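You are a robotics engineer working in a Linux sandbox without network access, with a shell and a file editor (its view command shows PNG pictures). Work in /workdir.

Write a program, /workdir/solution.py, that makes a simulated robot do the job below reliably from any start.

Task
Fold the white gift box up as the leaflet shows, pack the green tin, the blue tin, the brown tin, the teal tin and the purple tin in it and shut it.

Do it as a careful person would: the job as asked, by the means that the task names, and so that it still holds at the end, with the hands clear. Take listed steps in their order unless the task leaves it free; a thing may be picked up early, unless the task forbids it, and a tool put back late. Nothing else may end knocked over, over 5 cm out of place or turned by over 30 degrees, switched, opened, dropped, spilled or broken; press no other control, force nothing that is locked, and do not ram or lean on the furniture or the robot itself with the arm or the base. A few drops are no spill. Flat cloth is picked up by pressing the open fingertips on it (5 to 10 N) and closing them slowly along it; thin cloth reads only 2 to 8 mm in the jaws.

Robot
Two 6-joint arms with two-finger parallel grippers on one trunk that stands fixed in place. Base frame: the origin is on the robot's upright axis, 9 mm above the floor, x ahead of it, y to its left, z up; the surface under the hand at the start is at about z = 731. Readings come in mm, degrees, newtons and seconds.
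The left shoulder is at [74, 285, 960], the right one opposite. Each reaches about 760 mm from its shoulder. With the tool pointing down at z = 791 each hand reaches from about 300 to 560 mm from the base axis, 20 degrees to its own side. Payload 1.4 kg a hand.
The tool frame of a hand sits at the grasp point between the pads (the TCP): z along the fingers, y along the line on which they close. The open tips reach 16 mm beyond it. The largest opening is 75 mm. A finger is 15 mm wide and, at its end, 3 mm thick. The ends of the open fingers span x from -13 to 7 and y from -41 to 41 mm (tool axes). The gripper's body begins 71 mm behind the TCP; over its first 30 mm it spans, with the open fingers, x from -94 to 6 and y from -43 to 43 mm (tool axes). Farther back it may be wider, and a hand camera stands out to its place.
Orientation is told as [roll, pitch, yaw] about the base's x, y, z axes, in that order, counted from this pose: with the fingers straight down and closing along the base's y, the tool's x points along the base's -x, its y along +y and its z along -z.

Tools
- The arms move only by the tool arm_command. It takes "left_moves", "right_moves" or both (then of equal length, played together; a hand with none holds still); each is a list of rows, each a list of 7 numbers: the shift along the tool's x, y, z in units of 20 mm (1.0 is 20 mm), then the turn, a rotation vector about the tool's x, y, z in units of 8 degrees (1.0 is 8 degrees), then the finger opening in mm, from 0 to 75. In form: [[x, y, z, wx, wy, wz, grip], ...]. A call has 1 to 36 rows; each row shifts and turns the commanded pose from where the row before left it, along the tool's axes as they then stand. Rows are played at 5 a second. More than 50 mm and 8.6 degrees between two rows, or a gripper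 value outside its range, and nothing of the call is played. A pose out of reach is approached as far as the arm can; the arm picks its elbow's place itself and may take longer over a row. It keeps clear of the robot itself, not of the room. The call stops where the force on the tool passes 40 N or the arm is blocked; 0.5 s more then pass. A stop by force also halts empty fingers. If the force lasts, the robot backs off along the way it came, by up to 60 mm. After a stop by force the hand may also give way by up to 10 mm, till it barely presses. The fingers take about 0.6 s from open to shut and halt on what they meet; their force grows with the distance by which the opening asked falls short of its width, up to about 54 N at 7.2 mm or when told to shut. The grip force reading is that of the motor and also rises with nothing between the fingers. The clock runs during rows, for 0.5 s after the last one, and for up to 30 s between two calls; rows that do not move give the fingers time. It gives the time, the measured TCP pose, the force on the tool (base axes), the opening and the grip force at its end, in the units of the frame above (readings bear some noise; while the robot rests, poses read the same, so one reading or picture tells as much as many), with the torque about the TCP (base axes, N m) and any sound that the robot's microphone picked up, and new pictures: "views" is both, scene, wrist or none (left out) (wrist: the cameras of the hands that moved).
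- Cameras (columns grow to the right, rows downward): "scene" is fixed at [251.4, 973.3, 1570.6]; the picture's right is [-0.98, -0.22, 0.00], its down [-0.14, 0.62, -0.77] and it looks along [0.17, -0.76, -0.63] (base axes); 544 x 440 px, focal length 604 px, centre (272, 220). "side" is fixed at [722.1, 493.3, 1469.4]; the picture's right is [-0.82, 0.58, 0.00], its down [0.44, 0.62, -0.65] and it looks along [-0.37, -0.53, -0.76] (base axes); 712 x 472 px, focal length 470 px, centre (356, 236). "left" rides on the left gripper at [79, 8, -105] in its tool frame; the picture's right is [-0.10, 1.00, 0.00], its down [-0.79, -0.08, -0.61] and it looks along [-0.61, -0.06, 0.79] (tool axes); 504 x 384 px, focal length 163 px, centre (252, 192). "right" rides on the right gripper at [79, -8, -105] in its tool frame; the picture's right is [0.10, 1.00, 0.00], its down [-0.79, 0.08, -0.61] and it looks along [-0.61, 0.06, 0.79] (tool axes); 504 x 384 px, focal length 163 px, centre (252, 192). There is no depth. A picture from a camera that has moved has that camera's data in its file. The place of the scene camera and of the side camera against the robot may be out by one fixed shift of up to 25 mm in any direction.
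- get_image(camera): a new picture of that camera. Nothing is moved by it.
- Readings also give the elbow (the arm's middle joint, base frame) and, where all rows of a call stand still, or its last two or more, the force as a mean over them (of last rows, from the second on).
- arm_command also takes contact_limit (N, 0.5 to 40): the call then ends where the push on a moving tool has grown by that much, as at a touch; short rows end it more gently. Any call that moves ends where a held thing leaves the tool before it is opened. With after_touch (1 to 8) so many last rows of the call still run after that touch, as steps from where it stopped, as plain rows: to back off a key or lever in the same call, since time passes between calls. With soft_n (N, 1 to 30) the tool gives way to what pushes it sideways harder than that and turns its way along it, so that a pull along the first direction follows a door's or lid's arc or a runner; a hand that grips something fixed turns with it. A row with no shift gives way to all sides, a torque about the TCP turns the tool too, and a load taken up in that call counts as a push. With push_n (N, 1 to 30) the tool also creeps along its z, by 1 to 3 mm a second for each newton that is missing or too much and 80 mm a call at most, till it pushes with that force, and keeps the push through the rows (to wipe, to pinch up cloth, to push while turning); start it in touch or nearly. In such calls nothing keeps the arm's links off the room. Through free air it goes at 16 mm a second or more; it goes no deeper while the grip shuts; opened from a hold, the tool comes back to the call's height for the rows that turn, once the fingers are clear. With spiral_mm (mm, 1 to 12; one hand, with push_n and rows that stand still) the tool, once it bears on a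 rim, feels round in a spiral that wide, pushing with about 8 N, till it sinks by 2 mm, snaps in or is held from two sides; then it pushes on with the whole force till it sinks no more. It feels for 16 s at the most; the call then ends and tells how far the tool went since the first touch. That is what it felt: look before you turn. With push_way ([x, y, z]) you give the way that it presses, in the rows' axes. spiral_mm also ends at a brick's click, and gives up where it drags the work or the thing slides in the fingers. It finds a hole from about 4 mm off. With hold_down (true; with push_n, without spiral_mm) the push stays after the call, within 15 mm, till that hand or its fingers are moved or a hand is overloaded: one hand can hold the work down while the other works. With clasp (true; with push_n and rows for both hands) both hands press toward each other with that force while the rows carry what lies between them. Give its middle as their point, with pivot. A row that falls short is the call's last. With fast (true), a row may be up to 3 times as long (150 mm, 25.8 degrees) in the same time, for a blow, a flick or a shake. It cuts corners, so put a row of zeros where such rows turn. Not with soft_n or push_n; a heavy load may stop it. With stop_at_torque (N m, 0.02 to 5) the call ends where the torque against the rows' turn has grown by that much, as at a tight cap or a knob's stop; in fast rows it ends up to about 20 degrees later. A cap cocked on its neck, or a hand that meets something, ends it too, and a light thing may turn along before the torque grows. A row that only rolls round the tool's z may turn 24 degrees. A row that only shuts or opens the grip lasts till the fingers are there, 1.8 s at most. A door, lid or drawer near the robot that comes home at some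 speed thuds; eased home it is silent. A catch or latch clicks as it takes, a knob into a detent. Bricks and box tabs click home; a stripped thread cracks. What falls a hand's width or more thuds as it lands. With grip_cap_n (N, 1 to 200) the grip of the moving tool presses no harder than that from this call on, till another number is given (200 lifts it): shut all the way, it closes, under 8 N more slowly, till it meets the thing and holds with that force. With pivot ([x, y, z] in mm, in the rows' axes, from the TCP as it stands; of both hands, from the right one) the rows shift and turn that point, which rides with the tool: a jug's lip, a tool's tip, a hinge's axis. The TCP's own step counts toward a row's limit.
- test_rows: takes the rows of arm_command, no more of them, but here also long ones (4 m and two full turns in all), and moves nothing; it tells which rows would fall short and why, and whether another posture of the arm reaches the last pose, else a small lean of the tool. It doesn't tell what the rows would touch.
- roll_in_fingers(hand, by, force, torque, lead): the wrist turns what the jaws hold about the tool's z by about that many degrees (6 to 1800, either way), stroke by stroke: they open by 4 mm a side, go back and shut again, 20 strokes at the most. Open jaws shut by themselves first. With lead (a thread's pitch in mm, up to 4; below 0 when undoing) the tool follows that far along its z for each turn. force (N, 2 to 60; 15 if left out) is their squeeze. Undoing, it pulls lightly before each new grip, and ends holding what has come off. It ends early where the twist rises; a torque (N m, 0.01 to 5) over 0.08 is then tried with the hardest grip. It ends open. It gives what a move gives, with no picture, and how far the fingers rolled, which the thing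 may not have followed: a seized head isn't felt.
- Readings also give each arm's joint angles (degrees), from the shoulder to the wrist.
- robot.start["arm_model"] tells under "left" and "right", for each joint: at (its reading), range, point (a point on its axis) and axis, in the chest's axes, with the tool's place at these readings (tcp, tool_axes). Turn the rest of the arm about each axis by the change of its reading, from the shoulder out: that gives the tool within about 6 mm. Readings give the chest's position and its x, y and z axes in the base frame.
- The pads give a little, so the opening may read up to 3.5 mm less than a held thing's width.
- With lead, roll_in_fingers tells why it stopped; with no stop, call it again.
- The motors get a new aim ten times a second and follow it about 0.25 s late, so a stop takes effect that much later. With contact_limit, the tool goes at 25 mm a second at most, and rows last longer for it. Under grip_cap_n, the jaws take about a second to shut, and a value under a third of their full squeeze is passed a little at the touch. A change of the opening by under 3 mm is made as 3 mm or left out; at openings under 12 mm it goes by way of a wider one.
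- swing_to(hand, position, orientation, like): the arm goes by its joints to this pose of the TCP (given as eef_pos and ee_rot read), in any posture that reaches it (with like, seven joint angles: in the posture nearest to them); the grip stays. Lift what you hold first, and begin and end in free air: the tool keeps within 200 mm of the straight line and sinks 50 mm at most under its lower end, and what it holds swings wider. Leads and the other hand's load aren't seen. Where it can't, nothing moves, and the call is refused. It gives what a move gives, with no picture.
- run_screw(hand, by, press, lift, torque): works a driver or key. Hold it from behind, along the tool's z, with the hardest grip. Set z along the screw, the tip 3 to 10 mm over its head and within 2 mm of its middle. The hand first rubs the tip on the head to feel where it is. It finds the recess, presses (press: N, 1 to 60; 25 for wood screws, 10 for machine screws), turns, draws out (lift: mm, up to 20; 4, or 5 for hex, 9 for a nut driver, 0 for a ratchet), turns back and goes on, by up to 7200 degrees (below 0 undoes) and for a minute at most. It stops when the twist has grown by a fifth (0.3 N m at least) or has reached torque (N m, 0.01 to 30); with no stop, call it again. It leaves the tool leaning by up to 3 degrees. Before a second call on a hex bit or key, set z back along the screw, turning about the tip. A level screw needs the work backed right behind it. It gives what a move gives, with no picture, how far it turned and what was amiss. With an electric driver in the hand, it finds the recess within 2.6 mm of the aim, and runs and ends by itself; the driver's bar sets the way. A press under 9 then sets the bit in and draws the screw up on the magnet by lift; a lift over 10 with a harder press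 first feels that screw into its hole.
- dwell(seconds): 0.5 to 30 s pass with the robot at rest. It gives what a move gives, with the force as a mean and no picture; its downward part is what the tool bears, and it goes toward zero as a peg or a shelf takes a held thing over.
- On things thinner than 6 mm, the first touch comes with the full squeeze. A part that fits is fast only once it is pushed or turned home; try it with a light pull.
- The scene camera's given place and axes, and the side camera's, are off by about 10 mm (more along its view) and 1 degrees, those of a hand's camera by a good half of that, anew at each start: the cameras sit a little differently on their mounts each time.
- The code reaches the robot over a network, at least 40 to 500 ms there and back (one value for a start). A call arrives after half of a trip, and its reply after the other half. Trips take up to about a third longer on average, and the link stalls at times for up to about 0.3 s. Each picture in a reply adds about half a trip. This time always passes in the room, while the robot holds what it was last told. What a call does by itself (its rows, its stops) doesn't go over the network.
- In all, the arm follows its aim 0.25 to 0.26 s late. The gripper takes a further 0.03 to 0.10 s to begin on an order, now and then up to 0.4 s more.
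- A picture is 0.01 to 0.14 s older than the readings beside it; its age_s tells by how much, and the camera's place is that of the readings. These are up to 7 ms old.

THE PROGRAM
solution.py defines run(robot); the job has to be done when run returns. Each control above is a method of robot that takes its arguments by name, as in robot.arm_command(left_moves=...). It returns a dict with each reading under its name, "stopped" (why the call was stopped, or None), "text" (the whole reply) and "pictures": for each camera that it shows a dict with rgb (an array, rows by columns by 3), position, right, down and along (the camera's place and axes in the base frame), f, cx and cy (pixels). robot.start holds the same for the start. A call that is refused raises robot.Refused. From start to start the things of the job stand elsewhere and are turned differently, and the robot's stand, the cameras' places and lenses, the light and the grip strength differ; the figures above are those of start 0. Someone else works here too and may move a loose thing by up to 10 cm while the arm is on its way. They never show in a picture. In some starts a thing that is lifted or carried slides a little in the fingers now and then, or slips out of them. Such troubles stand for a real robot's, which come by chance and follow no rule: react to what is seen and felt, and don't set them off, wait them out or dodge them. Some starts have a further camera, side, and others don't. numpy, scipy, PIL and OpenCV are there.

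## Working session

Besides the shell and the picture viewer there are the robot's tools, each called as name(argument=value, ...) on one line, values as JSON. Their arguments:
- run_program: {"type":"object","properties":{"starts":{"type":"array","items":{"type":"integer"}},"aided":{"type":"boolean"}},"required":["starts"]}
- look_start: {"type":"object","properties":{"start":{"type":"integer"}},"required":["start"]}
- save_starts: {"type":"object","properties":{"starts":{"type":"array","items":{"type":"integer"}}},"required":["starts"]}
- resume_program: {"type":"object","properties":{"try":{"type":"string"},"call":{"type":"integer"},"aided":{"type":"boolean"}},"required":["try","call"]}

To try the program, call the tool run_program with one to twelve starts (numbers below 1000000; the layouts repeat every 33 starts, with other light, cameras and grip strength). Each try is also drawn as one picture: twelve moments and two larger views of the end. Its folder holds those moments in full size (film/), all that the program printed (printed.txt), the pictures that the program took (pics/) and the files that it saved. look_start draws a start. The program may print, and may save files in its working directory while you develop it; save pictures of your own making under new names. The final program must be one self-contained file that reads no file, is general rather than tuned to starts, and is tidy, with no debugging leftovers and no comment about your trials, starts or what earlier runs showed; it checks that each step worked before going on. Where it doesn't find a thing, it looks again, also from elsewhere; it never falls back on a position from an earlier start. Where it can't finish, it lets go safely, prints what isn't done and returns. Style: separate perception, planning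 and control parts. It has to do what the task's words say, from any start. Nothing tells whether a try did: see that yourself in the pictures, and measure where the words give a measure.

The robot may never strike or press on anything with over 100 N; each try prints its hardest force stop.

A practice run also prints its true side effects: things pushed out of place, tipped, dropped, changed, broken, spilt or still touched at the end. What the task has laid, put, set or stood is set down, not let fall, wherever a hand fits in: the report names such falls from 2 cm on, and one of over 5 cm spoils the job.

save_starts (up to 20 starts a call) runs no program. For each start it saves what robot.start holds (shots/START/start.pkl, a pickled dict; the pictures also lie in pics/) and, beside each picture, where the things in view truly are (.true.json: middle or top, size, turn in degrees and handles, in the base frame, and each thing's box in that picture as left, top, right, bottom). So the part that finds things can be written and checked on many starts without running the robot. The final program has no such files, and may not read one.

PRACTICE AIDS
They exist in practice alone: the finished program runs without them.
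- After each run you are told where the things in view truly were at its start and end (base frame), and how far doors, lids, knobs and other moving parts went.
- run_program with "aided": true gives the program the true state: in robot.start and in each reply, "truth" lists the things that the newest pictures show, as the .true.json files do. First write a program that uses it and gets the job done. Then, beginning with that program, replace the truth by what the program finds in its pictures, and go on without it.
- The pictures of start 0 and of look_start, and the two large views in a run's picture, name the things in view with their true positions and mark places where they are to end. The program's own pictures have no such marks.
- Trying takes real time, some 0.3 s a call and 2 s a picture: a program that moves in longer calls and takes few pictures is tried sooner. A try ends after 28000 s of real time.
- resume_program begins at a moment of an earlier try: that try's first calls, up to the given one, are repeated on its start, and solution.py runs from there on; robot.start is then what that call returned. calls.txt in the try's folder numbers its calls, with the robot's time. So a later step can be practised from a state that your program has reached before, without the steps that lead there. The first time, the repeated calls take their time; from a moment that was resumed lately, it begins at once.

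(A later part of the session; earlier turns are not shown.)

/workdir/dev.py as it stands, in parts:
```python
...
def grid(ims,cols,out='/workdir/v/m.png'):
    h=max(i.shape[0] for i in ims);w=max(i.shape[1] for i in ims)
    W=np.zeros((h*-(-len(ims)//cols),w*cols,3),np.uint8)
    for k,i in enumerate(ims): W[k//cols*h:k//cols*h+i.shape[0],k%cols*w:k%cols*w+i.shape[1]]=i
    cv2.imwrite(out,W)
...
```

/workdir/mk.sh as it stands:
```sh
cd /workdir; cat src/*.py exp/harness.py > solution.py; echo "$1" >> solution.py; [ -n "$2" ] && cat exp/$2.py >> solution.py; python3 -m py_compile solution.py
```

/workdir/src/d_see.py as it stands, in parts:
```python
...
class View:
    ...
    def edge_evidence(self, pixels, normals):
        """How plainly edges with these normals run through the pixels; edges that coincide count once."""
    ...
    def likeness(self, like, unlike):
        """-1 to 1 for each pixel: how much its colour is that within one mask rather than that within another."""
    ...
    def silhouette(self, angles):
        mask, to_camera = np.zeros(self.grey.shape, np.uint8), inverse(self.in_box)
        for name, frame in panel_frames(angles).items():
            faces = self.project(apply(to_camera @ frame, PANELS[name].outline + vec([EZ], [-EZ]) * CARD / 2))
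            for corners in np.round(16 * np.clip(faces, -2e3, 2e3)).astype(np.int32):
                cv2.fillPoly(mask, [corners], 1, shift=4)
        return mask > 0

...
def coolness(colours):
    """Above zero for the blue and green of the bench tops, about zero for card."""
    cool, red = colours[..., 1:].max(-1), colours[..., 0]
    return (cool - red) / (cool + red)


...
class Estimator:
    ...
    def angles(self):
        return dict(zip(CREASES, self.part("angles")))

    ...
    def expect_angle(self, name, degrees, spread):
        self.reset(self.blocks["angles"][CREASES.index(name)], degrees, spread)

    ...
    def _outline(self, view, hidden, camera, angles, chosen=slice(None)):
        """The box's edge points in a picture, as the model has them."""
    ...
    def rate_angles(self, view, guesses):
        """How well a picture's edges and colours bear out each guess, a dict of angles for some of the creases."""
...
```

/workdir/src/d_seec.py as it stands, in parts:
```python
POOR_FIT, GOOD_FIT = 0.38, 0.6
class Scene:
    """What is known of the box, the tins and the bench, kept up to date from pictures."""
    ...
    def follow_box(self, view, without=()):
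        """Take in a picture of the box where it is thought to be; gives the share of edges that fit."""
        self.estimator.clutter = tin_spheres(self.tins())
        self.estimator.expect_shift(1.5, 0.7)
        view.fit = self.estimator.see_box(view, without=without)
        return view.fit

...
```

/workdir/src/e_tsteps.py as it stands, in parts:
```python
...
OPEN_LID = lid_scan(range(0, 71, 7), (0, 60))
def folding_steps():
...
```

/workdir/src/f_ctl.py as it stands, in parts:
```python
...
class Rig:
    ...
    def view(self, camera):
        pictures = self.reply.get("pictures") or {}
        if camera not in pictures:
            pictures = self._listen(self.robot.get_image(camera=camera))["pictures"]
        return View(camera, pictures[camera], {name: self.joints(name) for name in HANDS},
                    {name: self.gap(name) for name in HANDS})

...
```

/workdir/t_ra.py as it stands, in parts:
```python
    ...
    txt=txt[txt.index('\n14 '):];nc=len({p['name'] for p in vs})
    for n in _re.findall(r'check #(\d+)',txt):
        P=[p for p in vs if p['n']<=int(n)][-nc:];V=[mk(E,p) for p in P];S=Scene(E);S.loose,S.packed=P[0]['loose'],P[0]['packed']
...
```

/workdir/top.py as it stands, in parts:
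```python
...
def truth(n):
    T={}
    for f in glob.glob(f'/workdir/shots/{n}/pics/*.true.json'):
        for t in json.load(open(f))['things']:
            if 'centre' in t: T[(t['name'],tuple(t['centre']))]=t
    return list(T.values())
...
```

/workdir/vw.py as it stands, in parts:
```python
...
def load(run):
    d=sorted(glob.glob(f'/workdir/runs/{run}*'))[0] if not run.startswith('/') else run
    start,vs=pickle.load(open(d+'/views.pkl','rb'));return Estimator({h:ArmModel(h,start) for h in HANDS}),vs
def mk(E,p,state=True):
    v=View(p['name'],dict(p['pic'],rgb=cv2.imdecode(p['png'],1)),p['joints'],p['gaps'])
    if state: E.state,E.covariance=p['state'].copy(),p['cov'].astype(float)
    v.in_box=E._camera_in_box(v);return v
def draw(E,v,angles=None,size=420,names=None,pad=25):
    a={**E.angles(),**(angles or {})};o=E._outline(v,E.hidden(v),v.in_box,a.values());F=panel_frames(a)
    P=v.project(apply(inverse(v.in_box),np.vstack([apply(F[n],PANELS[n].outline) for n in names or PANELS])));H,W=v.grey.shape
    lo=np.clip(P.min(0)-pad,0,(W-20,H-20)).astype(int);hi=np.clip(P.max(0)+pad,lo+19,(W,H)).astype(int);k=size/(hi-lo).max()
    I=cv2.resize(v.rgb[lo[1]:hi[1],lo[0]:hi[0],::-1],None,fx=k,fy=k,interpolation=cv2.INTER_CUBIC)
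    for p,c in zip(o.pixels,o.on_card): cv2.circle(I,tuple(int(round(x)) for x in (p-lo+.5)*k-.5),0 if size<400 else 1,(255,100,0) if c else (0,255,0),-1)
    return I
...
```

View /workdir/v/end135.png

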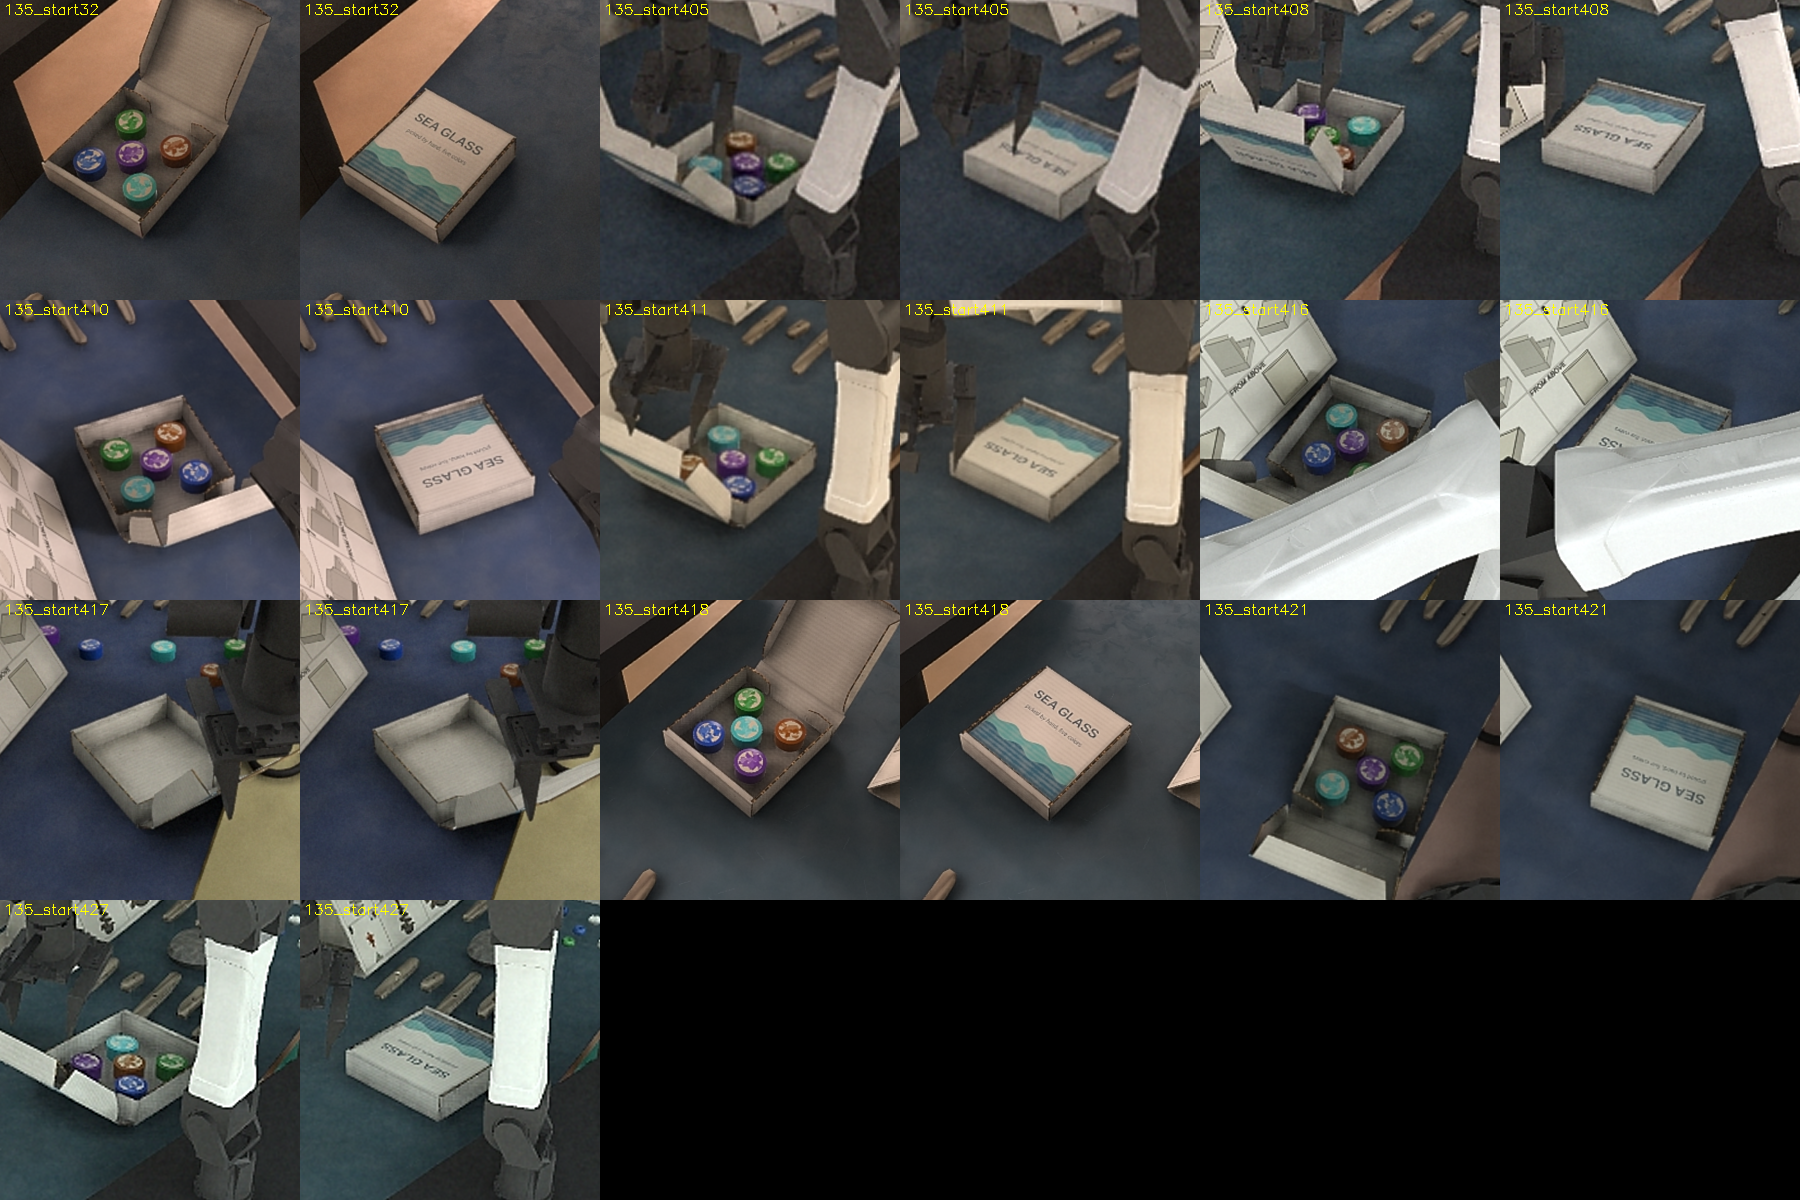

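```bash
cd /workdir && python3 - <<'E'
import cv2,glob,numpy as np,os
rows=[]
for c in (668,706):
    ims=[]
    for cam in ('scene','side','left','right'):
        fs=sorted(glob.glob(f'runs/135_start417/pics/*_{cam}.png'),key=lambda f:abs(int(os.path.basename(f).split('_')[0])-c+1))
        im=cv2.imread(fs[0]);im=cv2.resize(im,(int(im.shape[1]*350/im.shape[0]),350));cv2.putText(im,os.path.basename(fs[0]),(3,14),0,.5,(0,255,255),1);ims.append(im)
    rows.append(np.hstack(ims))
cv2.imwrite('v/m.png',np.vstack(rows))
E
./mk.sh "UNTIL=16;CHECKS=26"
```

```text
(no output)
```

View /workdir/v/m.png

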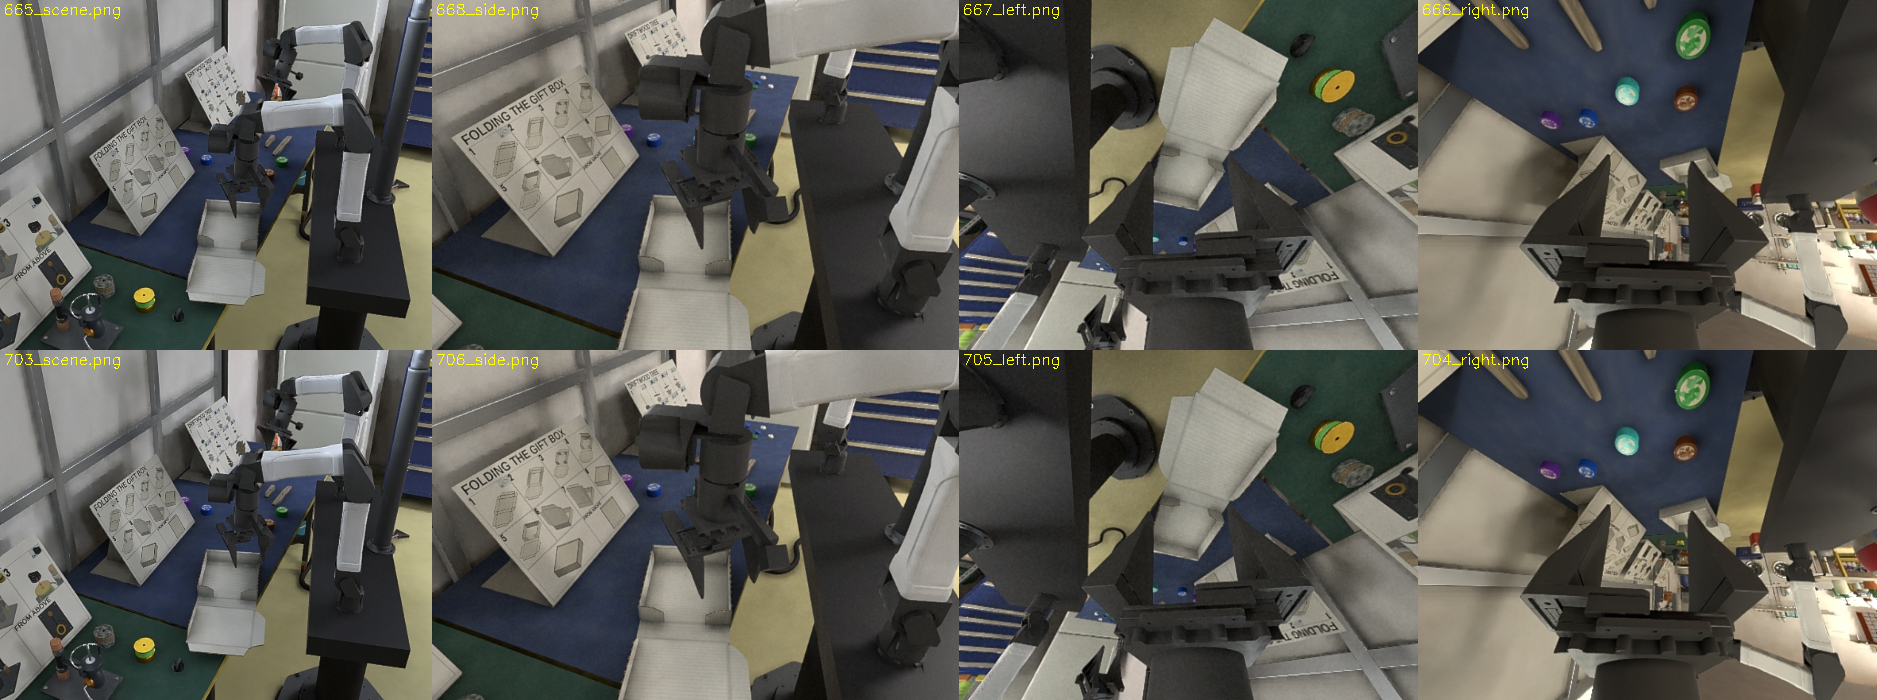

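run_program(starts=[417], aided=true)

```text
start 417: the program ran to its end; ended at 1929 s after 1052 calls; force stops 0; side effects: none; picture: runs/136_start417/film.png
truly, at the start (base frame, mm): white gift box middle [487.0, -22.0, 738.0], turned -10.0 degrees; tin middle [285.0, -341.0, 750.0], turned 8.0 degrees; white gift box inside top [488.0, -20.0, 740.0], turned -10.0 degrees; tin middle [584.0, -299.0, 750.0], turned -34.0 degrees; tin middle [329.0, -237.0, 750.0], turned -134.0 degrees; tin middle [434.0, -314.0, 750.0], turned 79.0 degrees; tin middle [688.0, -346.0, 750.0], turned 173.0 degrees; white gift box left side middle [376.0, -2.0, 738.0], turned to 0.0 degrees (shut 90.0, open 0.0); white gift box left front ear middle [355.0, -121.0, 738.0], turned to -0.0 degrees (shut 90.0, open 0.0); white gift box left back ear middle [397.0, 114.0, 738.0], turned to 0.0 degrees (shut 90.0, open 0.0); white gift box inner wall middle [458.0, -187.0, 738.0], turned to 0.0 degrees (shut 90.0, open 0.0); white gift box wall top middle [462.0, -163.0, 738.0], turned to 0.0 degrees (shut 90.0, open 0.0); white gift box front wall middle [467.0, -138.0, 738.0], turned to -0.0 degrees (shut 90.0, open 0.0); driftwood stick middle [297.0, -488.0, 746.0], turned -105.0 degrees; white gift box back wall middle [508.0, 95.0, 738.0], turned to -0.0 degrees (shut 90.0, open 0.0); driftwood stick middle [352.0, -515.0, 745.0], turned -104.0 degrees
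truly, at the end (base frame, mm): white gift box middle [414.0, 49.0, 738.0], turned 41.0 degrees; tin middle [285.0, -341.0, 750.0], turned 8.0 degrees; white gift box inside top [413.0, 50.0, 740.0], turned 41.0 degrees; tin middle [584.0, -299.0, 750.0], turned -34.0 degrees; tin middle [329.0, -237.0, 750.0], turned -134.0 degrees; tin middle [434.0, -314.0, 750.0], turned 79.0 degrees; tin middle [688.0, -346.0, 750.0], turned 173.0 degrees; white gift box lid flap middle [244.0, 244.0, 918.0], turned to -0.4 degrees (shut 90.0, open 0.0); white gift box right lid wing middle [362.0, 240.0, 848.0], turned to 92.0 degrees (shut 90.0, open 0.0); white gift box lid middle [290.0, 191.0, 835.0], turned to 12.5 degrees (shut 90.0, open 0.0); white gift box left lid wing middle [210.0, 124.0, 838.0], turned to 1.1 degrees (shut 90.0, open 0.0); driftwood stick middle [297.0, -488.0, 746.0], turned -105.0 degrees; driftwood stick middle [352.0, -515.0, 745.0], turned -104.0 degrees; driftwood stick middle [416.0, -504.0, 745.0], turned -100.0 degrees; white gift box right back ear middle [402.0, 165.0, 760.0], turned to 84.0 degrees (shut 90.0, open 0.0); white gift box back wall middle [339.0, 134.0, 752.0], turned to 37.6 degrees (shut 90.0, open 0.0)
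truly, parts that move: white gift box left side turns from 90 (shut) to 0 (open) degrees: 0 at the start, 0 to 137.4 on the way, 89.4 at the end; white gift box left front ear turns from 90 (shut) to 0 (open) degrees: -0 at the start, -6.3 to 137.1 on the way, 89.5 at the end; white gift box left back ear turns from 90 (shut) to 0 (open) degrees: 0 at the start, -6.2 to 137.9 on the way, 84.7 at the end; white gift box inner wall turns from 90 (shut) to 0 (open) degrees: 0 at the start, 0 to 108.2 on the way, 91.5 at the end; white gift box wall top turns from 90 (shut) to 0 (open) degrees: 0 at the start, -0.1 to 108.6 on the way, 87.5 at the end; white gift box front wall turns from 90 (shut) to 0 (open) degrees: -0 at the start, -0 to 90.8 on the way, 89.3 at the end; white gift box back wall turns from 90 (shut) to 0 (open) degrees: -0 at the start, -0.2 to 90.6 on the way, 37.6 at the end; white gift box lid turns from 90 (shut) to 0 (open) degrees: 0 at the start, -0.1 to 33 on the way, 12.5 at the end
                                                                                                                                                                                                                                                                                                                                                                                                                                                                                                                                                                                                                                                                                                                                                                                                                                                                                                                                                                                                                                                                                                                                                                                                                                                                                                                                                                                                                               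                                                                                                                                                                                                                                                                                                                                                                                                                                                                                                                                                                                                                                                                                                                                                                                                                                                                                                                                                                                                                                                                                                                                                                   .
```

```bash
cd /workdir && cp final_135.py solution.py; sed -n '/^14 /,$p' runs/136*/printed.txt | cut -c1-170 | grep -v miss | head -50; cat vw.py; grep -n 'def rate_angles' -A20 src/d_see.py
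```

```text
14 raising the back wall #605
    r[-45 -20](-30,-0,25) #608  1.5
    l[35 356](0,32,-24) #615 
  check #634 box[421 161 733 2] err[0 3 -4 -0] front ear+=78/90 front ear-=80/90 back=42/42 lid=15/15
15 folding wing+ #634
  goal [411 41 42] []
    l[-92 0](-90,15,0) #637 
  moved #655 box[413 44 732 42] err[-1 2 -5 0] front ear+=78/90 front ear-=80/90
    r[-45 10](-30,-0,12) #658  2.1
    l[110 210](-94,13,3) #665 
  check #694 box[415 43 733 42] err[1 1 -4 0] front ear+=78/90 front ear-=80/90 back=22/43 lid=3/13 wing+=74/93
  goal [425 43 22] []
    r[-92 -40](90,-0,0) #697 
  moved #723 box[424 43 733 22] err[0 2 -4 0] front ear+=78/90 front ear-=80/90 back=22/42 lid=3/13 wing+=74/93
loosening the lid: the two hands can't get there together
  check #729 box[425 43 733 22] err[1 2 -4 0] front ear+=78/90 front ear-=79/90 back ear+=96/84 back=24/42 lid=31/13 wing+=73/93
  goal [415 103 6] []
    l[-92 0](-90,-0,0) #732 
  moved #750 box[415 96 733 6] err[1 -8 -4 0] front ear+=78/90 front ear-=79/90 back ear+=94/84 back=28/42 lid=28/13 wing+=73/93
    r[-45 -20](-60,-0,25) #753  4.5
    l[0 260](0,32,-24) #760 
  check #779 box[413 106 733 7] err[-1 3 -4 1] front ear+=78/90 front ear-=79/90 back ear+=94/84 back=43/42 lid=14/13 wing+=73/93
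  goal [413 46 43] []
    l[-92 0](-90,-0,0) #782 
  moved #798 box[416 48 733 43] err[0 2 -4 1] front ear+=78/90 front ear-=79/90 back ear+=94/85 wing+=73/93
    r[-45 10](-30,-0,12) #801  1.1
    l[94 195](-94,14,3) #808 
  check #835 box[417 48 733 42] err[1 0 -4 0] front ear+=78/90 front ear-=79/90 back ear+=94/85 back=22/41 lid=1/14 wing+=78/93
  goal [437 168 18] []
    l[-92 0](-90,-0,0) #838 
  moved #856 box[436 172 733 18] err[-1 2 -4 -0] front ear+=78/90 front ear-=79/90 back ear+=94/85 back=22/41 lid=1/14 wing+=78/93
loosening the lid: the two hands can't get there together
  check #860 box[437 168 733 18] err[0 -2 -4 -0] front ear+=78/90 front ear-=79/90 back=26/41 lid=30/14 wing+=78/93
    r[-45 -20](-60,-0,25) #863  1.8
    l[0 261](0,32,-24) #870 
  check #889 box[436 172 733 18] err[0 2 -4 -0] front ear+=78/90 front ear-=79/90 back=45/42 lid=11/13 wing+=79/93
  goal [416 52 42] []
    l[-92 0](-90,-0,0) #892 
  moved #910 box[417 59 733 42] err[-0 3 -4 0] front ear+=78/90 front ear-=79/90 wing+=79/93
    r[-45 10](-60,-0,12) #913  0.7
    l[92 196](-94,10,3) #920 
  check #945 box[418 57 733 42] err[0 1 -4 1] front ear+=78/90 front ear-=79/90 back=21/41 lid=0/14 wing+=80/94
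  goal [498 117 14] []
    l[-92 0](-90,-0,0) #948 
  moved #966 box[495 124 733 13] err[-0 4 -4 0] front ear+=78/90 front ear-=79/90 back=21/40 lid=1/13 wing+=80/94
loosening the lid: the two hands can't get there together
  check #970 box[496 117 733 14] err[1 -3 -4 1] front ear+=78/90 front ear-=79/90 back=27/40 lid=26/13 wing+=79/94
    r[-45 -20](-60,-0,25) #973  2.2
    l[0 266](-0,40,-24) #980 
  check #999 box[494 123 733 14] err[-1 4 -4 1] front ear+=78/90 front ear-=79/90 back=42/42 lid=15/13 wing+=80/94
exec(open('/workdir/dev.py').read())
def load(run):
    d=sorted(glob.glob(f'/workdir/runs/{run}*'))[0] if not run.startswith('/') else run
    start,vs=pickle.load(open(d+'/views.pkl','rb'));return Estimator({h:ArmModel(h,start) for h in HANDS}),vs
def mk(E,p,state=True):
    v=View(p['name'],dict(p['pic'],rgb=cv2.imdecode(p['png'],1)),p['joints'],p['gaps'])
    if state: E.state,E.covariance=p['state'].copy(),p['cov'].astype(float)
    v.in_box=E._camera_in_box(v);return v
def draw(E,v,angles=None,size=420,names=None,pad=25):
    a={**E.angles(),**(angles or {})};o=E._outline(v,E.hidden(v),v.in_box,a.values());F=panel_frames(a)
    P=v.project(apply(inverse(v.in_box),np.vstack([apply(F[n],PANELS[n].outline) for n in names or PANELS])));H,W=v.grey.shape
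    lo=np.clip(P.min(0)-pad,0,(W-20,H-20)).astype(int);hi=np.clip(P.max(0)+pad,lo+19,(W,H)).astype(int);k=size/(hi-lo).max()
    I=cv2.resize(v.rgb[lo[1]:hi[1],lo[0]:hi[0],::-1],None,fx=k,fy=k,interpolation=cv2.INTER_CUBIC)
    for p,c in zip(o.pixels,o.on_card): cv2.circle(I,tuple(int(round(x)) for x in (p-lo+.5)*k-.5),0 if size<400 else 1,(255,100,0) if c else (0,255,0),-1)
    return I
if __name__=='__main__' and len(sys.argv)>2:
    E,vs=load(sys.argv[1]);a,b=map(int,sys.argv[2:4]);ims=[];names=sys.argv[4].split(',') if len(sys.argv)>4 else None
    for p in vs:
        if a<=p['n']<=b:
            v=mk(E,p);q=vs[min(p['k']+1,len(vs)-1)]
            for k,x in p['ang'].items(): E.expect_angle(k,x,2)
            S=Scene(E);S.loose,S.packed=p['loose'],p['packed'];ql=S.follow_box(v);I=draw(E,v,names=names);cv2.putText(I,f"{p['n']} {p['name']} {ql:.2f}",(3,14),0,.5,(0,255,255));ims.append(I)
    grid(ims,min(3,len(ims)))
407:    def rate_angles(self, view, guesses):
408-        """How well a picture's edges and colours bear out each guess, a dict of angles for some of the creases."""
409-        hidden, guesses = self.hidden(view), [{**self.angles(), **guess} for guess in guesses]
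410-        cover, shown = sum(view.silhouette(angles).astype(np.int16) for angles in guesses), hidden == 0
411-        sure, possible = cover == len(guesses), ndimage.maximum_filter(cover > 0, 5)
412-        around = ndimage.maximum_filter(possible, 45) & ~possible
413-        card = view.likeness(ndimage.minimum_filter(sure, 5) & shown, around & shown)
414-        card *= shown & ~ndimage.maximum_filter(sure, 3)
415-        outlines = (self._outline(view, hidden, view.in_box, angles.values()) for angles in guesses)
416-        return np.array([view.edge_evidence(outline.pixels, outline.normals)
417-                         + 0.06 * card[view.silhouette(angles)].sum()
418-                         for outline, angles in zip(outlines, guesses)])
419-
420-    def search(self, view, millimetres, degrees, without=()):
421-        """The slide of the box over the bench that best fits its silhouette to a picture, and how well."""
422-        camera, hidden = self._camera_in_box(view), self.hidden(view)
423-        frames = np.array(list(panel_frames(self.angles()).values()))
424-        _, points, aside, _, on_card = self.edges.visible(frames, camera[:3, 3], ~self.edges.hanging_on(without))
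425-        points, aside = points[~on_card][::2], aside[~on_card][::2]
426-        if len(points) < 10:
427-            return 0.0, np.eye(4)
```

```bash
cd /workdir && cat dev.py | head -12; cat > t_lid.py <<'E'
exec(open('/workdir/vw.py').read().split("if __name__")[0])
run,a,b=sys.argv[1],int(sys.argv[2]),int(sys.argv[3])
E,vs=load(run);ps=[p for p in vs if a<=p['n']<=b];views=[mk(E,p) for p in ps];mk(E,ps[0])
S=Scene(E);S.loose,S.packed=ps[0]['loose'],ps[0]['packed']
print({k:round(v) for k,v in E.angles().items() if k in('back','lid','wing+','wing-','flap')})
for v in views: S.follow_box(v,OPEN_LID[0])
ims=[]
for v in views:
    sc=E.rate_angles(v,OPEN_LID);sl=np.array([g['back']+g['lid'] for g in OPEN_LID])
    print(v.name,round(v.fit,2),OPEN_LID[sc.argmax()],[int(sc[(sl>=s)&(sl<s+6)].max()) for s in range(0,90,6)])
    ims.append(draw(E,v,{k:x for k,x in ps[0]['ang'].items() if k in('back','lid','wing+')},size=380,pad=50))
grid(ims,4)
E
python3 t_lid.py 136_start417 691 694
```

```text
import pickle,sys,glob,json,time
for f in sorted(glob.glob('/workdir/src/*.py')): exec(compile(open(f).read(),f,'exec'))
np.set_printoptions(suppress=True,precision=1,linewidth=200)
def draw_last(E,k=2):
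    v,hid,o,fits=E.last
    I=cv2.resize(v.rgb[...,::-1],None,fx=k,fy=k,interpolation=cv2.INTER_CUBIC)
    for p,f,c in zip(o.pixels,fits,o.on_card):
        cv2.circle(I,tuple(int(round(x)) for x in (p+.5)*k-.5),1,((255,200,0) if c else (0,255,0)) if f else ((255,0,255) if c else (0,0,255)),-1)
    return I
def grid(ims,cols,out='/workdir/v/m.png'):
    h=max(i.shape[0] for i in ims);w=max(i.shape[1] for i in ims)
    W=np.zeros((h*-(-len(ims)//cols),w*cols,3),np.uint8)
{'back': 40, 'lid': 16, 'wing+': 93, 'wing-': 0, 'flap': 0}
scene 0.9 {'back': 49, 'lid': 5} [-11, -10, -10, -8, 8, 14, 20, 24, 35, 35, 28, 16, 14, 15, 14]
right 0.92 {'back': 42, 'lid': 14} [22, 31, 41, 50, 59, 64, 74, 79, 88, 90, 89, 83, 76, 70, 62]
left 0.93 {'back': 21, 'lid': 7} [-24, 3, 37, 72, 76, 73, 43, 17, 23, 24, 14, 0, -21, -57, -61]
side 0.9 {'back': 7, 'lid': 1} [298, 306, 294, 270, 235, 187, 136, 90, 64, 62, 53, 47, 44, 41, 38]
```

View /workdir/v/m.png

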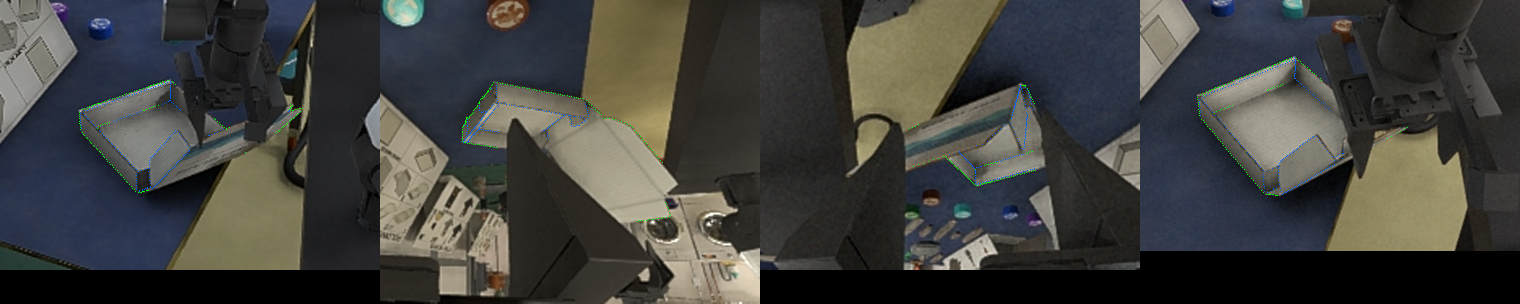

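```bash
cd /workdir && nproc && free -g | head -2 && grep -n 'class View' -A78 src/d_see.py; grep -n 'likeness' src/*.py
```

```text
2
               total        used        free      shared  buff/cache   available
Mem:               3           0           3           0           0           3
6:class View:
7-    """One picture with its lens and the arm readings that go with it."""
8-
9-    def __init__(self, name, picture, joints, gaps):
10-        self.name, self.joints, self.gaps = name, joints, gaps
11-        self.rgb = np.asarray(picture["rgb"], np.uint8)
12-        self.stated, self.in_box, self.fit = camera_pose(picture), None, np.nan
13-        self.focal = picture["f"]
14-        self.centre = vec(picture["cx"], picture["cy"]) - 0.5
15-        self.grey = cv2.GaussianBlur(self.rgb.astype(np.float32) @ np.float32([0.55, 0.4, 0.05]), (0, 0), 0.7)
16-        self.slopes = np.dstack(np.gradient(np.log(self.grey + 15))[::-1])
17-        self.colour = cv2.GaussianBlur(self.rgb.astype(np.float32), (0, 0), 1.0) + 5
18-        self.paleness = np.log(self.grey + 15) / 2 - 3 * coolness(self.colour)
19-
20-    def edge_evidence(self, pixels, normals):
21-        """How plainly edges with these normals run through the pixels; edges that coincide count once."""
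22-        if not len(pixels):
23-            return 0.0
24-        offsets = np.arange(-2, 3)
25-        slopes = sample(self.slopes, pixels[:, None] + offsets[:, None] * normals[:, None])
26-        across = np.abs((slopes * normals[:, None]).sum(-1))
27-        along = np.abs((slopes * (normals[:, None, ::-1] * (1, -1))).sum(-1))
28-        plain = np.maximum(0, across - 2 * along) ** 2
29-        strength = (plain / (plain + 0.02 ** 2) * (1 - offsets ** 2 / 8)).max(1)
30-        crowd = (np.exp(-np.minimum(cdist(pixels, pixels, "sqeuclidean") / 12, 20)) * (normals @ normals.T) ** 2).sum(1)
31-        return np.sum((strength - 0.4) / crowd)
32-
33-    def likeness(self, like, unlike):
34-        """-1 to 1 for each pixel: how much its colour is that within one mask rather than that within another."""
35-        bins = (40 * np.clip(10 * np.log(self.grey + 15) - 27, 0, 29).astype(int)
36-                + np.clip(60 * coolness(self.colour) + 15, 0, 39).astype(int))
37-        a, b = (ndimage.gaussian_filter(np.bincount(bins[mask], minlength=1200).reshape(30, 40) / max(1, mask.sum()),
38-                                        (2, 0.8))
39-                for mask in (like, unlike))
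40-        return ((a - b) / (a + b + 1e-3)).ravel()[bins]
41-
42-    def silhouette(self, angles):
43-        mask, to_camera = np.zeros(self.grey.shape, np.uint8), inverse(self.in_box)
44-        for name, frame in panel_frames(angles).items():
45-            faces = self.project(apply(to_camera @ frame, PANELS[name].outline + vec([EZ], [-EZ]) * CARD / 2))
46-            for corners in np.round(16 * np.clip(faces, -2e3, 2e3)).astype(np.int32):
47-                cv2.fillPoly(mask, [corners], 1, shift=4)
48-        return mask > 0
49-
50-    def project(self, points):
51-        return self.centre + self.focal * points[..., :2] / np.maximum(points[..., 2:], 1.0)
52-
53-    def rays(self, pixels):
54-        flat = (np.asarray(pixels, float) - self.centre) / self.focal
55-        return np.concatenate([flat, np.ones_like(flat[..., :1])], -1)
56-
57-    def shows(self, points, border=3):
58-        pixels = self.project(points)
59-        size = self.grey.shape[::-1]
60-        return (points[..., 2] > 15) & ((pixels > border) & (pixels < np.subtract(size, border + 1))).all(-1)
61-
62-    def normal_rates(self, points, normals):
63-        """Pixels moved along each picture normal per mm that a point moves (camera axes)."""
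64-        depth = points[:, 2:]
65-        return self.focal / depth * np.c_[normals, -(normals * points[:, :2] / depth).sum(1)]
66-
67-
68-def coolness(colours):
69-    """Above zero for the blue and green of the bench tops, about zero for card."""
70-    cool, red = colours[..., 1:].max(-1), colours[..., 0]
71-    return (cool - red) / (cool + red)
72-
73-
74-def masked(image, hidden):
75-    """The image with no value where it is hidden, nor from its border on."""
76-    return np.pad(np.where(hidden, np.nan, image)[1:-1, 1:-1], 1, constant_values=np.nan).astype(np.float32)
77-
78-
79-def sample(image, pixels):
80-    count = pixels.size // 2
81-    rows = np.resize(np.clip(pixels, -1e4, 1e4).astype(np.float32), (count // 512 + 1, 512, 2))
82-    values = cv2.remap(image, rows, None, cv2.INTER_LINEAR, borderMode=cv2.BORDER_REPLICATE)
83-    return values.reshape(-1, *image.shape[2:])[:count].reshape(pixels.shape[:-1] + image.shape[2:])
84-
src/d_see.py:33:    def likeness(self, like, unlike):
src/d_see.py:413:        card = view.likeness(ndimage.minimum_filter(sure, 5) & shown, around & shown)
src/d_seeb.py:24:    likeness = masked(np.maximum(toward - 0.9 * np.abs(off), 0), hidden)
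src/d_seeb.py:25:    inside = np.maximum(sample(likeness, on - step), sample(likeness, on - step / 2))
src/d_seeb.py:26:    outside = sample(likeness, on + step)
```

```bash
cd /workdir && cat > t_ev.py <<'E'
exec(open('/workdir/vw.py').read().split("if __name__")[0])
import re,os
def like3(s,like,unlike):
    g,b=s.colour[...,1],s.colour[...,2]
    bins=(30*(40*np.clip(10*np.log(s.grey+15)-27,0,29).astype(int)+np.clip(60*coolness(s.colour)+15,0,39).astype(int))+np.clip(40*(g-b)/(g+b)+12,0,29).astype(int))
    a,b=(ndimage.gaussian_filter(np.bincount(bins[m],minlength=36000).reshape(30,40,30)/max(1,m.sum()),(2,.8,.8)) for m in (like,unlike))
    return ((a-b)/(a+b+3e-4)).ravel()[bins]
def parts(self,view,guesses):
    hidden,guesses=self.hidden(view),[{**self.angles(),**g} for g in guesses]
    sil=[np.flatnonzero(view.silhouette(a)) for a in guesses]
    cover=np.zeros(view.grey.size,np.int16)
    for s in sil: cover[s]+=1
    cover=cover.reshape(view.grey.shape);shown=hidden==0
    sure,possible=cover==len(guesses),ndimage.maximum_filter(cover>0,5)
    around=ndimage.maximum_filter(possible,45)&~possible
    m=shown&~ndimage.maximum_filter(sure,3);args=(ndimage.minimum_filter(sure,5)&shown,around&shown)
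    c2,c3=(view.likeness(*args)*m).ravel(),(like3(view,*args)*m).ravel()
    out=[]
    for a,s in zip(guesses,sil):
        o=self._outline(view,hidden,view.in_box,a.values())
        out.append((view.edge_evidence(o.pixels,o.normals),c2[s].sum(),c3[s].sum()))
    return np.array(out,'f4')
steps={s.label:s for s in folding_steps()}
for d in sys.argv[1:]:
    name=os.path.basename(d);E,vs=load(name);res=[]
    ns=[int(m) for m in re.findall(r'check #(\d+)',open(d+'/printed.txt').read())]
    ncam=len({p['name'] for p in vs})
    for n in ns:
        ps=[p for p in vs if n-ncam<p['n']<=n]
        if len(ps)<ncam: continue
        scans=steps[ps[0]['doing']].scans if ps[0]['doing'] in steps else [OPEN_LID]
        views=[mk(E,p) for p in ps];mk(E,ps[0]);S=Scene(E);S.loose,S.packed=ps[0]['loose'],ps[0]['packed'];prior=E.angles()
        for v in views: S.follow_box(v,scans[0][0])
        use=[v for v in views if v.fit>GOOD_FIT] or views;truth=ps[-1]['ang']
        for sc in scans:
            P={v.name:parts(E,v,sc) for v in use}
            res.append(dict(run=name,n=n,doing=ps[0]['doing'],scan=sc,parts=P,truth=dict(truth),prior=prior))
            for k in sc[0]:
                if k in truth: E.expect_angle(k,truth[k],3)
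    pickle.dump(res,open(f'/workdir/ev/{name}.pkl','wb'))
E
mkdir -p ev; L=$(ls -d runs/136_* runs/134_* runs/132_* runs/126_*); A=$(echo "$L" | awk 'NR%2'); B=$(echo "$L" | awk 'NR%2==0'); export OMP_NUM_THREADS=1 OPENBLAS_NUM_THREADS=1; (nohup python3 t_ev.py $A > /tmp/a.log 2>&1 &); (nohup python3 t_ev.py $B > /tmp/b.log 2>&1 &); sleep 420; ls ev | wc -l; cat /tmp/a.log /tmp/b.log
```

```text
13
```

```bash
cd /workdir && cat > t_ev2.py <<'E'
import pickle,glob,numpy as np,collections
R=[r for f in sorted(glob.glob('/workdir/ev/*.pkl')) for r in pickle.load(open(f,'rb'))]
def kind(r):
    k=list(r['scan'][0]);return ('shut' if r['doing'].startswith('shut') else 'slope') if 'back' in k else 'front' if 'front' in k else k[0].split()[-1].rstrip('+-')
def err(r,g):
    t=r['truth']
    if any(k not in t for k in g): return np.nan
    if 'back' in g: return g['back']+g['lid']-t['back']-t['lid']
    k=list(g)[0];return g[k]-t[k]
def capped(s,c): return np.maximum(s-s.max(),-c)
V={'2d':lambda p:p[:,0]+.06*p[:,1],'3d':lambda p:p[:,0]+.06*p[:,2],'3d.03':lambda p:p[:,0]+.03*p[:,2],'edge':lambda p:p[:,0],
   '3dcap':lambda p:p[:,0]+capped(.06*p[:,2],60)}
for name,f in V.items():
    Es=collections.defaultdict(list);bad=[]
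    for r in R:
        s=sum(f(p) for p in r['parts'].values());e=err(r,r['scan'][s.argmax()])
        if not np.isnan(e):
            Es[kind(r)].append(abs(e))
            if abs(e)>12: bad.append(f"{r['run'][-3:]}#{r['n']}{kind(r)}{e:+.0f}")
    print(name,*[f'{k}:{np.median(v):.1f}/{(np.array(v)>6).sum()}/{(np.array(v)>12).sum()}of{len(v)}' for k,v in Es.items()]);print('    ',*bad[:24])
T=np.array([(r['truth']['back'],r['truth']['lid']) for r in R if kind(r)=='slope' and not r['doing'].startswith('raising') and 'lid' in r['truth'] and 'back' in r['truth']])
print(np.percentile(np.c_[T,T.sum(1)],[0,2,10,50,90,98,100],axis=0).round().T)
E
sleep 560; ls ev | wc -l
```

```text
31
```

```bash
cd /workdir && for i in $(seq 50); do pgrep -f t_ev.py >/dev/null || break; sleep 10; done; ls ev | wc -l; python3 t_ev2.py
```

```text
31
2d side:1.2/11/0of492 ear:1.7/8/0of223 front:1.2/10/1of105 lid:1.8/7/5of41 slope:0.7/7/5of177 wing:3.0/20/17of78 flap:3.0/4/2of32 shut:1.9/2/0of27
     302#721wing-65 302#758wing-62 309#630wing-59 320#994wing-55 322#500front+23 322#816wing+39 322#853wing+36 327#1032wing-66 327#1065wing-62 331#729wing-63 335#660wing-16 343#860wing-62 349#702wing-63 366#642lid-22 366#692slope-14 366#926flap-31 366#957flap-38 391#690wing-60 396#523lid-17 396#649wing-40 398#752wing-58 400#734wing-64 400#771wing-65 417#694slope-34
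3d side:1.2/11/0of492 ear:1.7/8/0of223 front:1.2/12/1of105 lid:1.8/7/5of41 slope:0.6/2/1of177 wing:3.1/20/18of78 flap:3.0/5/3of32 shut:1.9/2/0of27
     302#721wing-65 302#758wing-62 309#630wing-59 309#663wing-57 320#994wing-55 322#500front+23 322#816wing+39 322#853wing+36 327#1032wing-66 327#1065wing-62 331#729wing-63 335#660wing-16 343#860wing-62 349#702wing-63 366#642lid-22 366#692slope-14 366#926flap-31 366#957flap-38 366#992flap-38 391#690wing-60 396#523lid-17 396#649wing-40 398#752wing-58 400#734wing-64
3d.03 side:1.3/15/1of492 ear:1.7/8/0of223 front:1.2/13/2of105 lid:1.8/7/5of41 slope:0.6/2/1of177 wing:3.1/20/17of78 flap:3.0/4/2of32 shut:1.9/2/0of27
     302#721wing-65 302#758wing-62 309#630wing-59 309#663wing-54 320#994wing-67 322#500front+18 322#816wing-15 322#853wing-15 327#1032wing-66 327#1065wing-62 331#729wing-63 343#547front-14 343#860wing-62 349#702wing-66 352#135side+16 366#642lid-22 366#692slope-14 366#926flap-31 366#957flap-35 391#690wing-60 396#523lid-17 396#649wing-42 398#752wing-58 400#734wing-64
edge side:1.6/31/6of492 ear:1.7/8/0of223 front:1.5/18/2of105 lid:1.7/7/4of41 slope:0.8/3/1of177 wing:3.4/20/15of78 flap:2.2/2/0of32 shut:1.9/1/0of27
     267#196side+15 302#721wing-65 302#758wing-62 309#420front+13 309#630wing-59 320#994wing-67 322#57side+16 322#500front+18 322#816wing-12 322#853wing-15 327#1032wing-66 327#1065wing-62 331#729wing-63 343#860wing-68 349#160side-14 349#702wing-66 352#135side+16 352#369side-15 356#121side+15 366#642lid-22 366#692slope-14 391#690wing-60 396#523lid-16 398#752wing-58
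3dcap side:1.2/11/0of492 ear:1.7/8/0of223 front:1.2/12/1of105 lid:1.8/7/5of41 slope:0.6/2/1of177 wing:3.1/20/18of78 flap:3.0/5/3of32 shut:1.9/2/0of27
     302#721wing-65 302#758wing-62 309#630wing-59 309#663wing-57 320#994wing-55 322#500front+23 322#816wing+39 322#853wing+36 327#1032wing-66 327#1065wing-62 331#729wing-63 335#660wing-16 343#860wing-62 349#702wing-63 366#642lid-22 366#692slope-14 366#926flap-31 366#957flap-38 366#992flap-38 391#690wing-60 396#523lid-17 396#649wing-40 398#752wing-58 400#734wing-64
[[26. 27. 32. 39. 42. 43. 43.]
 [ 9.  9. 11. 13. 14. 18. 19.]
 [38. 39. 44. 51. 55. 58. 61.]]
```

```bash
cd /workdir && python3 - <<'E'
s=open('t_ev2.py').read()
a=s.index("V={");b=s.index("for name,f")
s=s[:a]+'''def sq(x,c): 
    r=x.max()-x.min();return x*min(1,c/max(r,1e-6))
V={'3d':lambda p:p[:,0]+.06*p[:,2],**{f'sq{c}':(lambda p,c=c:p[:,0]+sq(.06*p[:,2],c)) for c in (10,20,40,80)},
   **{f'rel{c}':(lambda p,c=c:p[:,0]+sq(.06*p[:,2],c*np.ptp(p[:,0]))) for c in (.5,1,2)}}
'''+s[b:]
s=s.replace("    if 'back' in g:","    if t.get(list(g)[0],0)>125: return np.nan\n    if 'back' in g:").split('T=np')[0]
open('t_ev3.py','w').write(s)
E
python3 t_ev3.py
```

```text
3d side:1.2/11/0of492 ear:1.7/8/0of223 front:1.2/12/1of105 lid:1.8/7/5of41 slope:0.6/2/1of177 wing:2.5/7/5of65 flap:3.0/5/3of32 shut:1.9/2/0of27
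     309#663wing-57 322#500front+23 322#816wing+39 322#853wing+36 335#660wing-16 366#642lid-22 366#692slope-14 366#926flap-31 366#957flap-38 366#992flap-38 396#523lid-17 396#649wing-40 417#729lid+16 417#860lid+15 417#970lid+16
sq10 side:1.3/14/1of492 ear:1.7/8/0of223 front:1.2/13/2of105 lid:1.8/7/4of41 slope:0.8/3/1of177 wing:3.1/7/4of65 flap:2.6/3/1of32 shut:1.9/1/0of27
     309#663wing-54 322#500front+18 322#816wing+39 322#853wing+36 343#547front-14 352#369side-13 366#642lid-22 366#692slope-14 366#957flap-38 396#523lid-16 396#649wing-40 417#729lid+16 417#970lid+16
sq20 side:1.3/13/0of492 ear:1.7/8/0of223 front:1.2/14/2of105 lid:1.8/7/4of41 slope:0.8/3/1of177 wing:2.4/7/5of65 flap:3.3/4/2of32 shut:1.9/1/0of27
     309#663wing-57 322#500front+23 322#816wing+39 322#853wing+36 335#660wing-16 343#547front-14 366#642lid-22 366#692slope-14 366#926flap-31 366#957flap-38 396#523lid-16 396#649wing-40 417#729lid+16 417#970lid+16
sq40 side:1.2/12/0of492 ear:1.7/8/0of223 front:1.2/13/2of105 lid:1.8/7/5of41 slope:0.7/3/1of177 wing:2.5/7/5of65 flap:3.0/5/3of32 shut:1.9/1/0of27
     309#663wing-57 322#500front+23 322#816wing+39 322#853wing+36 335#660wing-16 343#547front-14 366#642lid-22 366#692slope-14 366#926flap-31 366#957flap-38 366#992flap-38 396#523lid-16 396#649wing-40 417#729lid+16 417#860lid+15 417#970lid+16
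sq80 side:1.2/11/0of492 ear:1.7/8/0of223 front:1.2/12/1of105 lid:1.8/7/5of41 slope:0.7/3/1of177 wing:2.5/7/5of65 flap:3.0/5/3of32 shut:1.9/1/0of27
     309#663wing-57 322#500front+23 322#816wing+39 322#853wing+36 335#660wing-16 366#642lid-22 366#692slope-14 366#926flap-31 366#957flap-38 366#992flap-38 396#523lid-17 396#649wing-40 417#729lid+16 417#860lid+15 417#970lid+16
rel0.5 side:1.3/17/3of492 ear:1.7/8/0of223 front:1.2/12/2of105 lid:1.8/7/4of41 slope:0.8/3/1of177 wing:3.0/6/2of65 flap:2.6/2/0of32 shut:1.9/1/0of27
     309#420front+13 322#500front+18 322#816wing-12 322#853wing-15 349#160side-12 352#135side+16 352#369side-13 366#642lid-22 366#692slope-14 396#523lid-16 417#729lid+16 417#970lid+16
rel1 side:1.3/14/1of492 ear:1.7/8/0of223 front:1.2/13/2of105 lid:1.8/7/4of41 slope:0.7/3/1of177 wing:2.4/7/3of65 flap:2.6/3/1of32 shut:1.9/1/0of27
     322#500front+18 322#816wing-12 322#853wing-15 343#547front-14 352#369side-13 366#642lid-22 366#692slope-14 366#957flap-35 396#523lid-16 396#649wing-42 417#729lid+16 417#970lid+16
rel2 side:1.2/12/0of492 ear:1.7/8/0of223 front:1.2/14/2of105 lid:1.8/7/5of41 slope:0.7/3/1of177 wing:2.6/7/3of65 flap:3.3/4/2of32 shut:1.9/1/0of27
     322#500front+23 322#816wing-15 322#853wing-15 343#547front-14 366#642lid-22 366#692slope-14 366#926flap-31 366#957flap-38 396#523lid-17 396#649wing-40 417#729lid+16 417#860lid+15 417#970lid+16
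```

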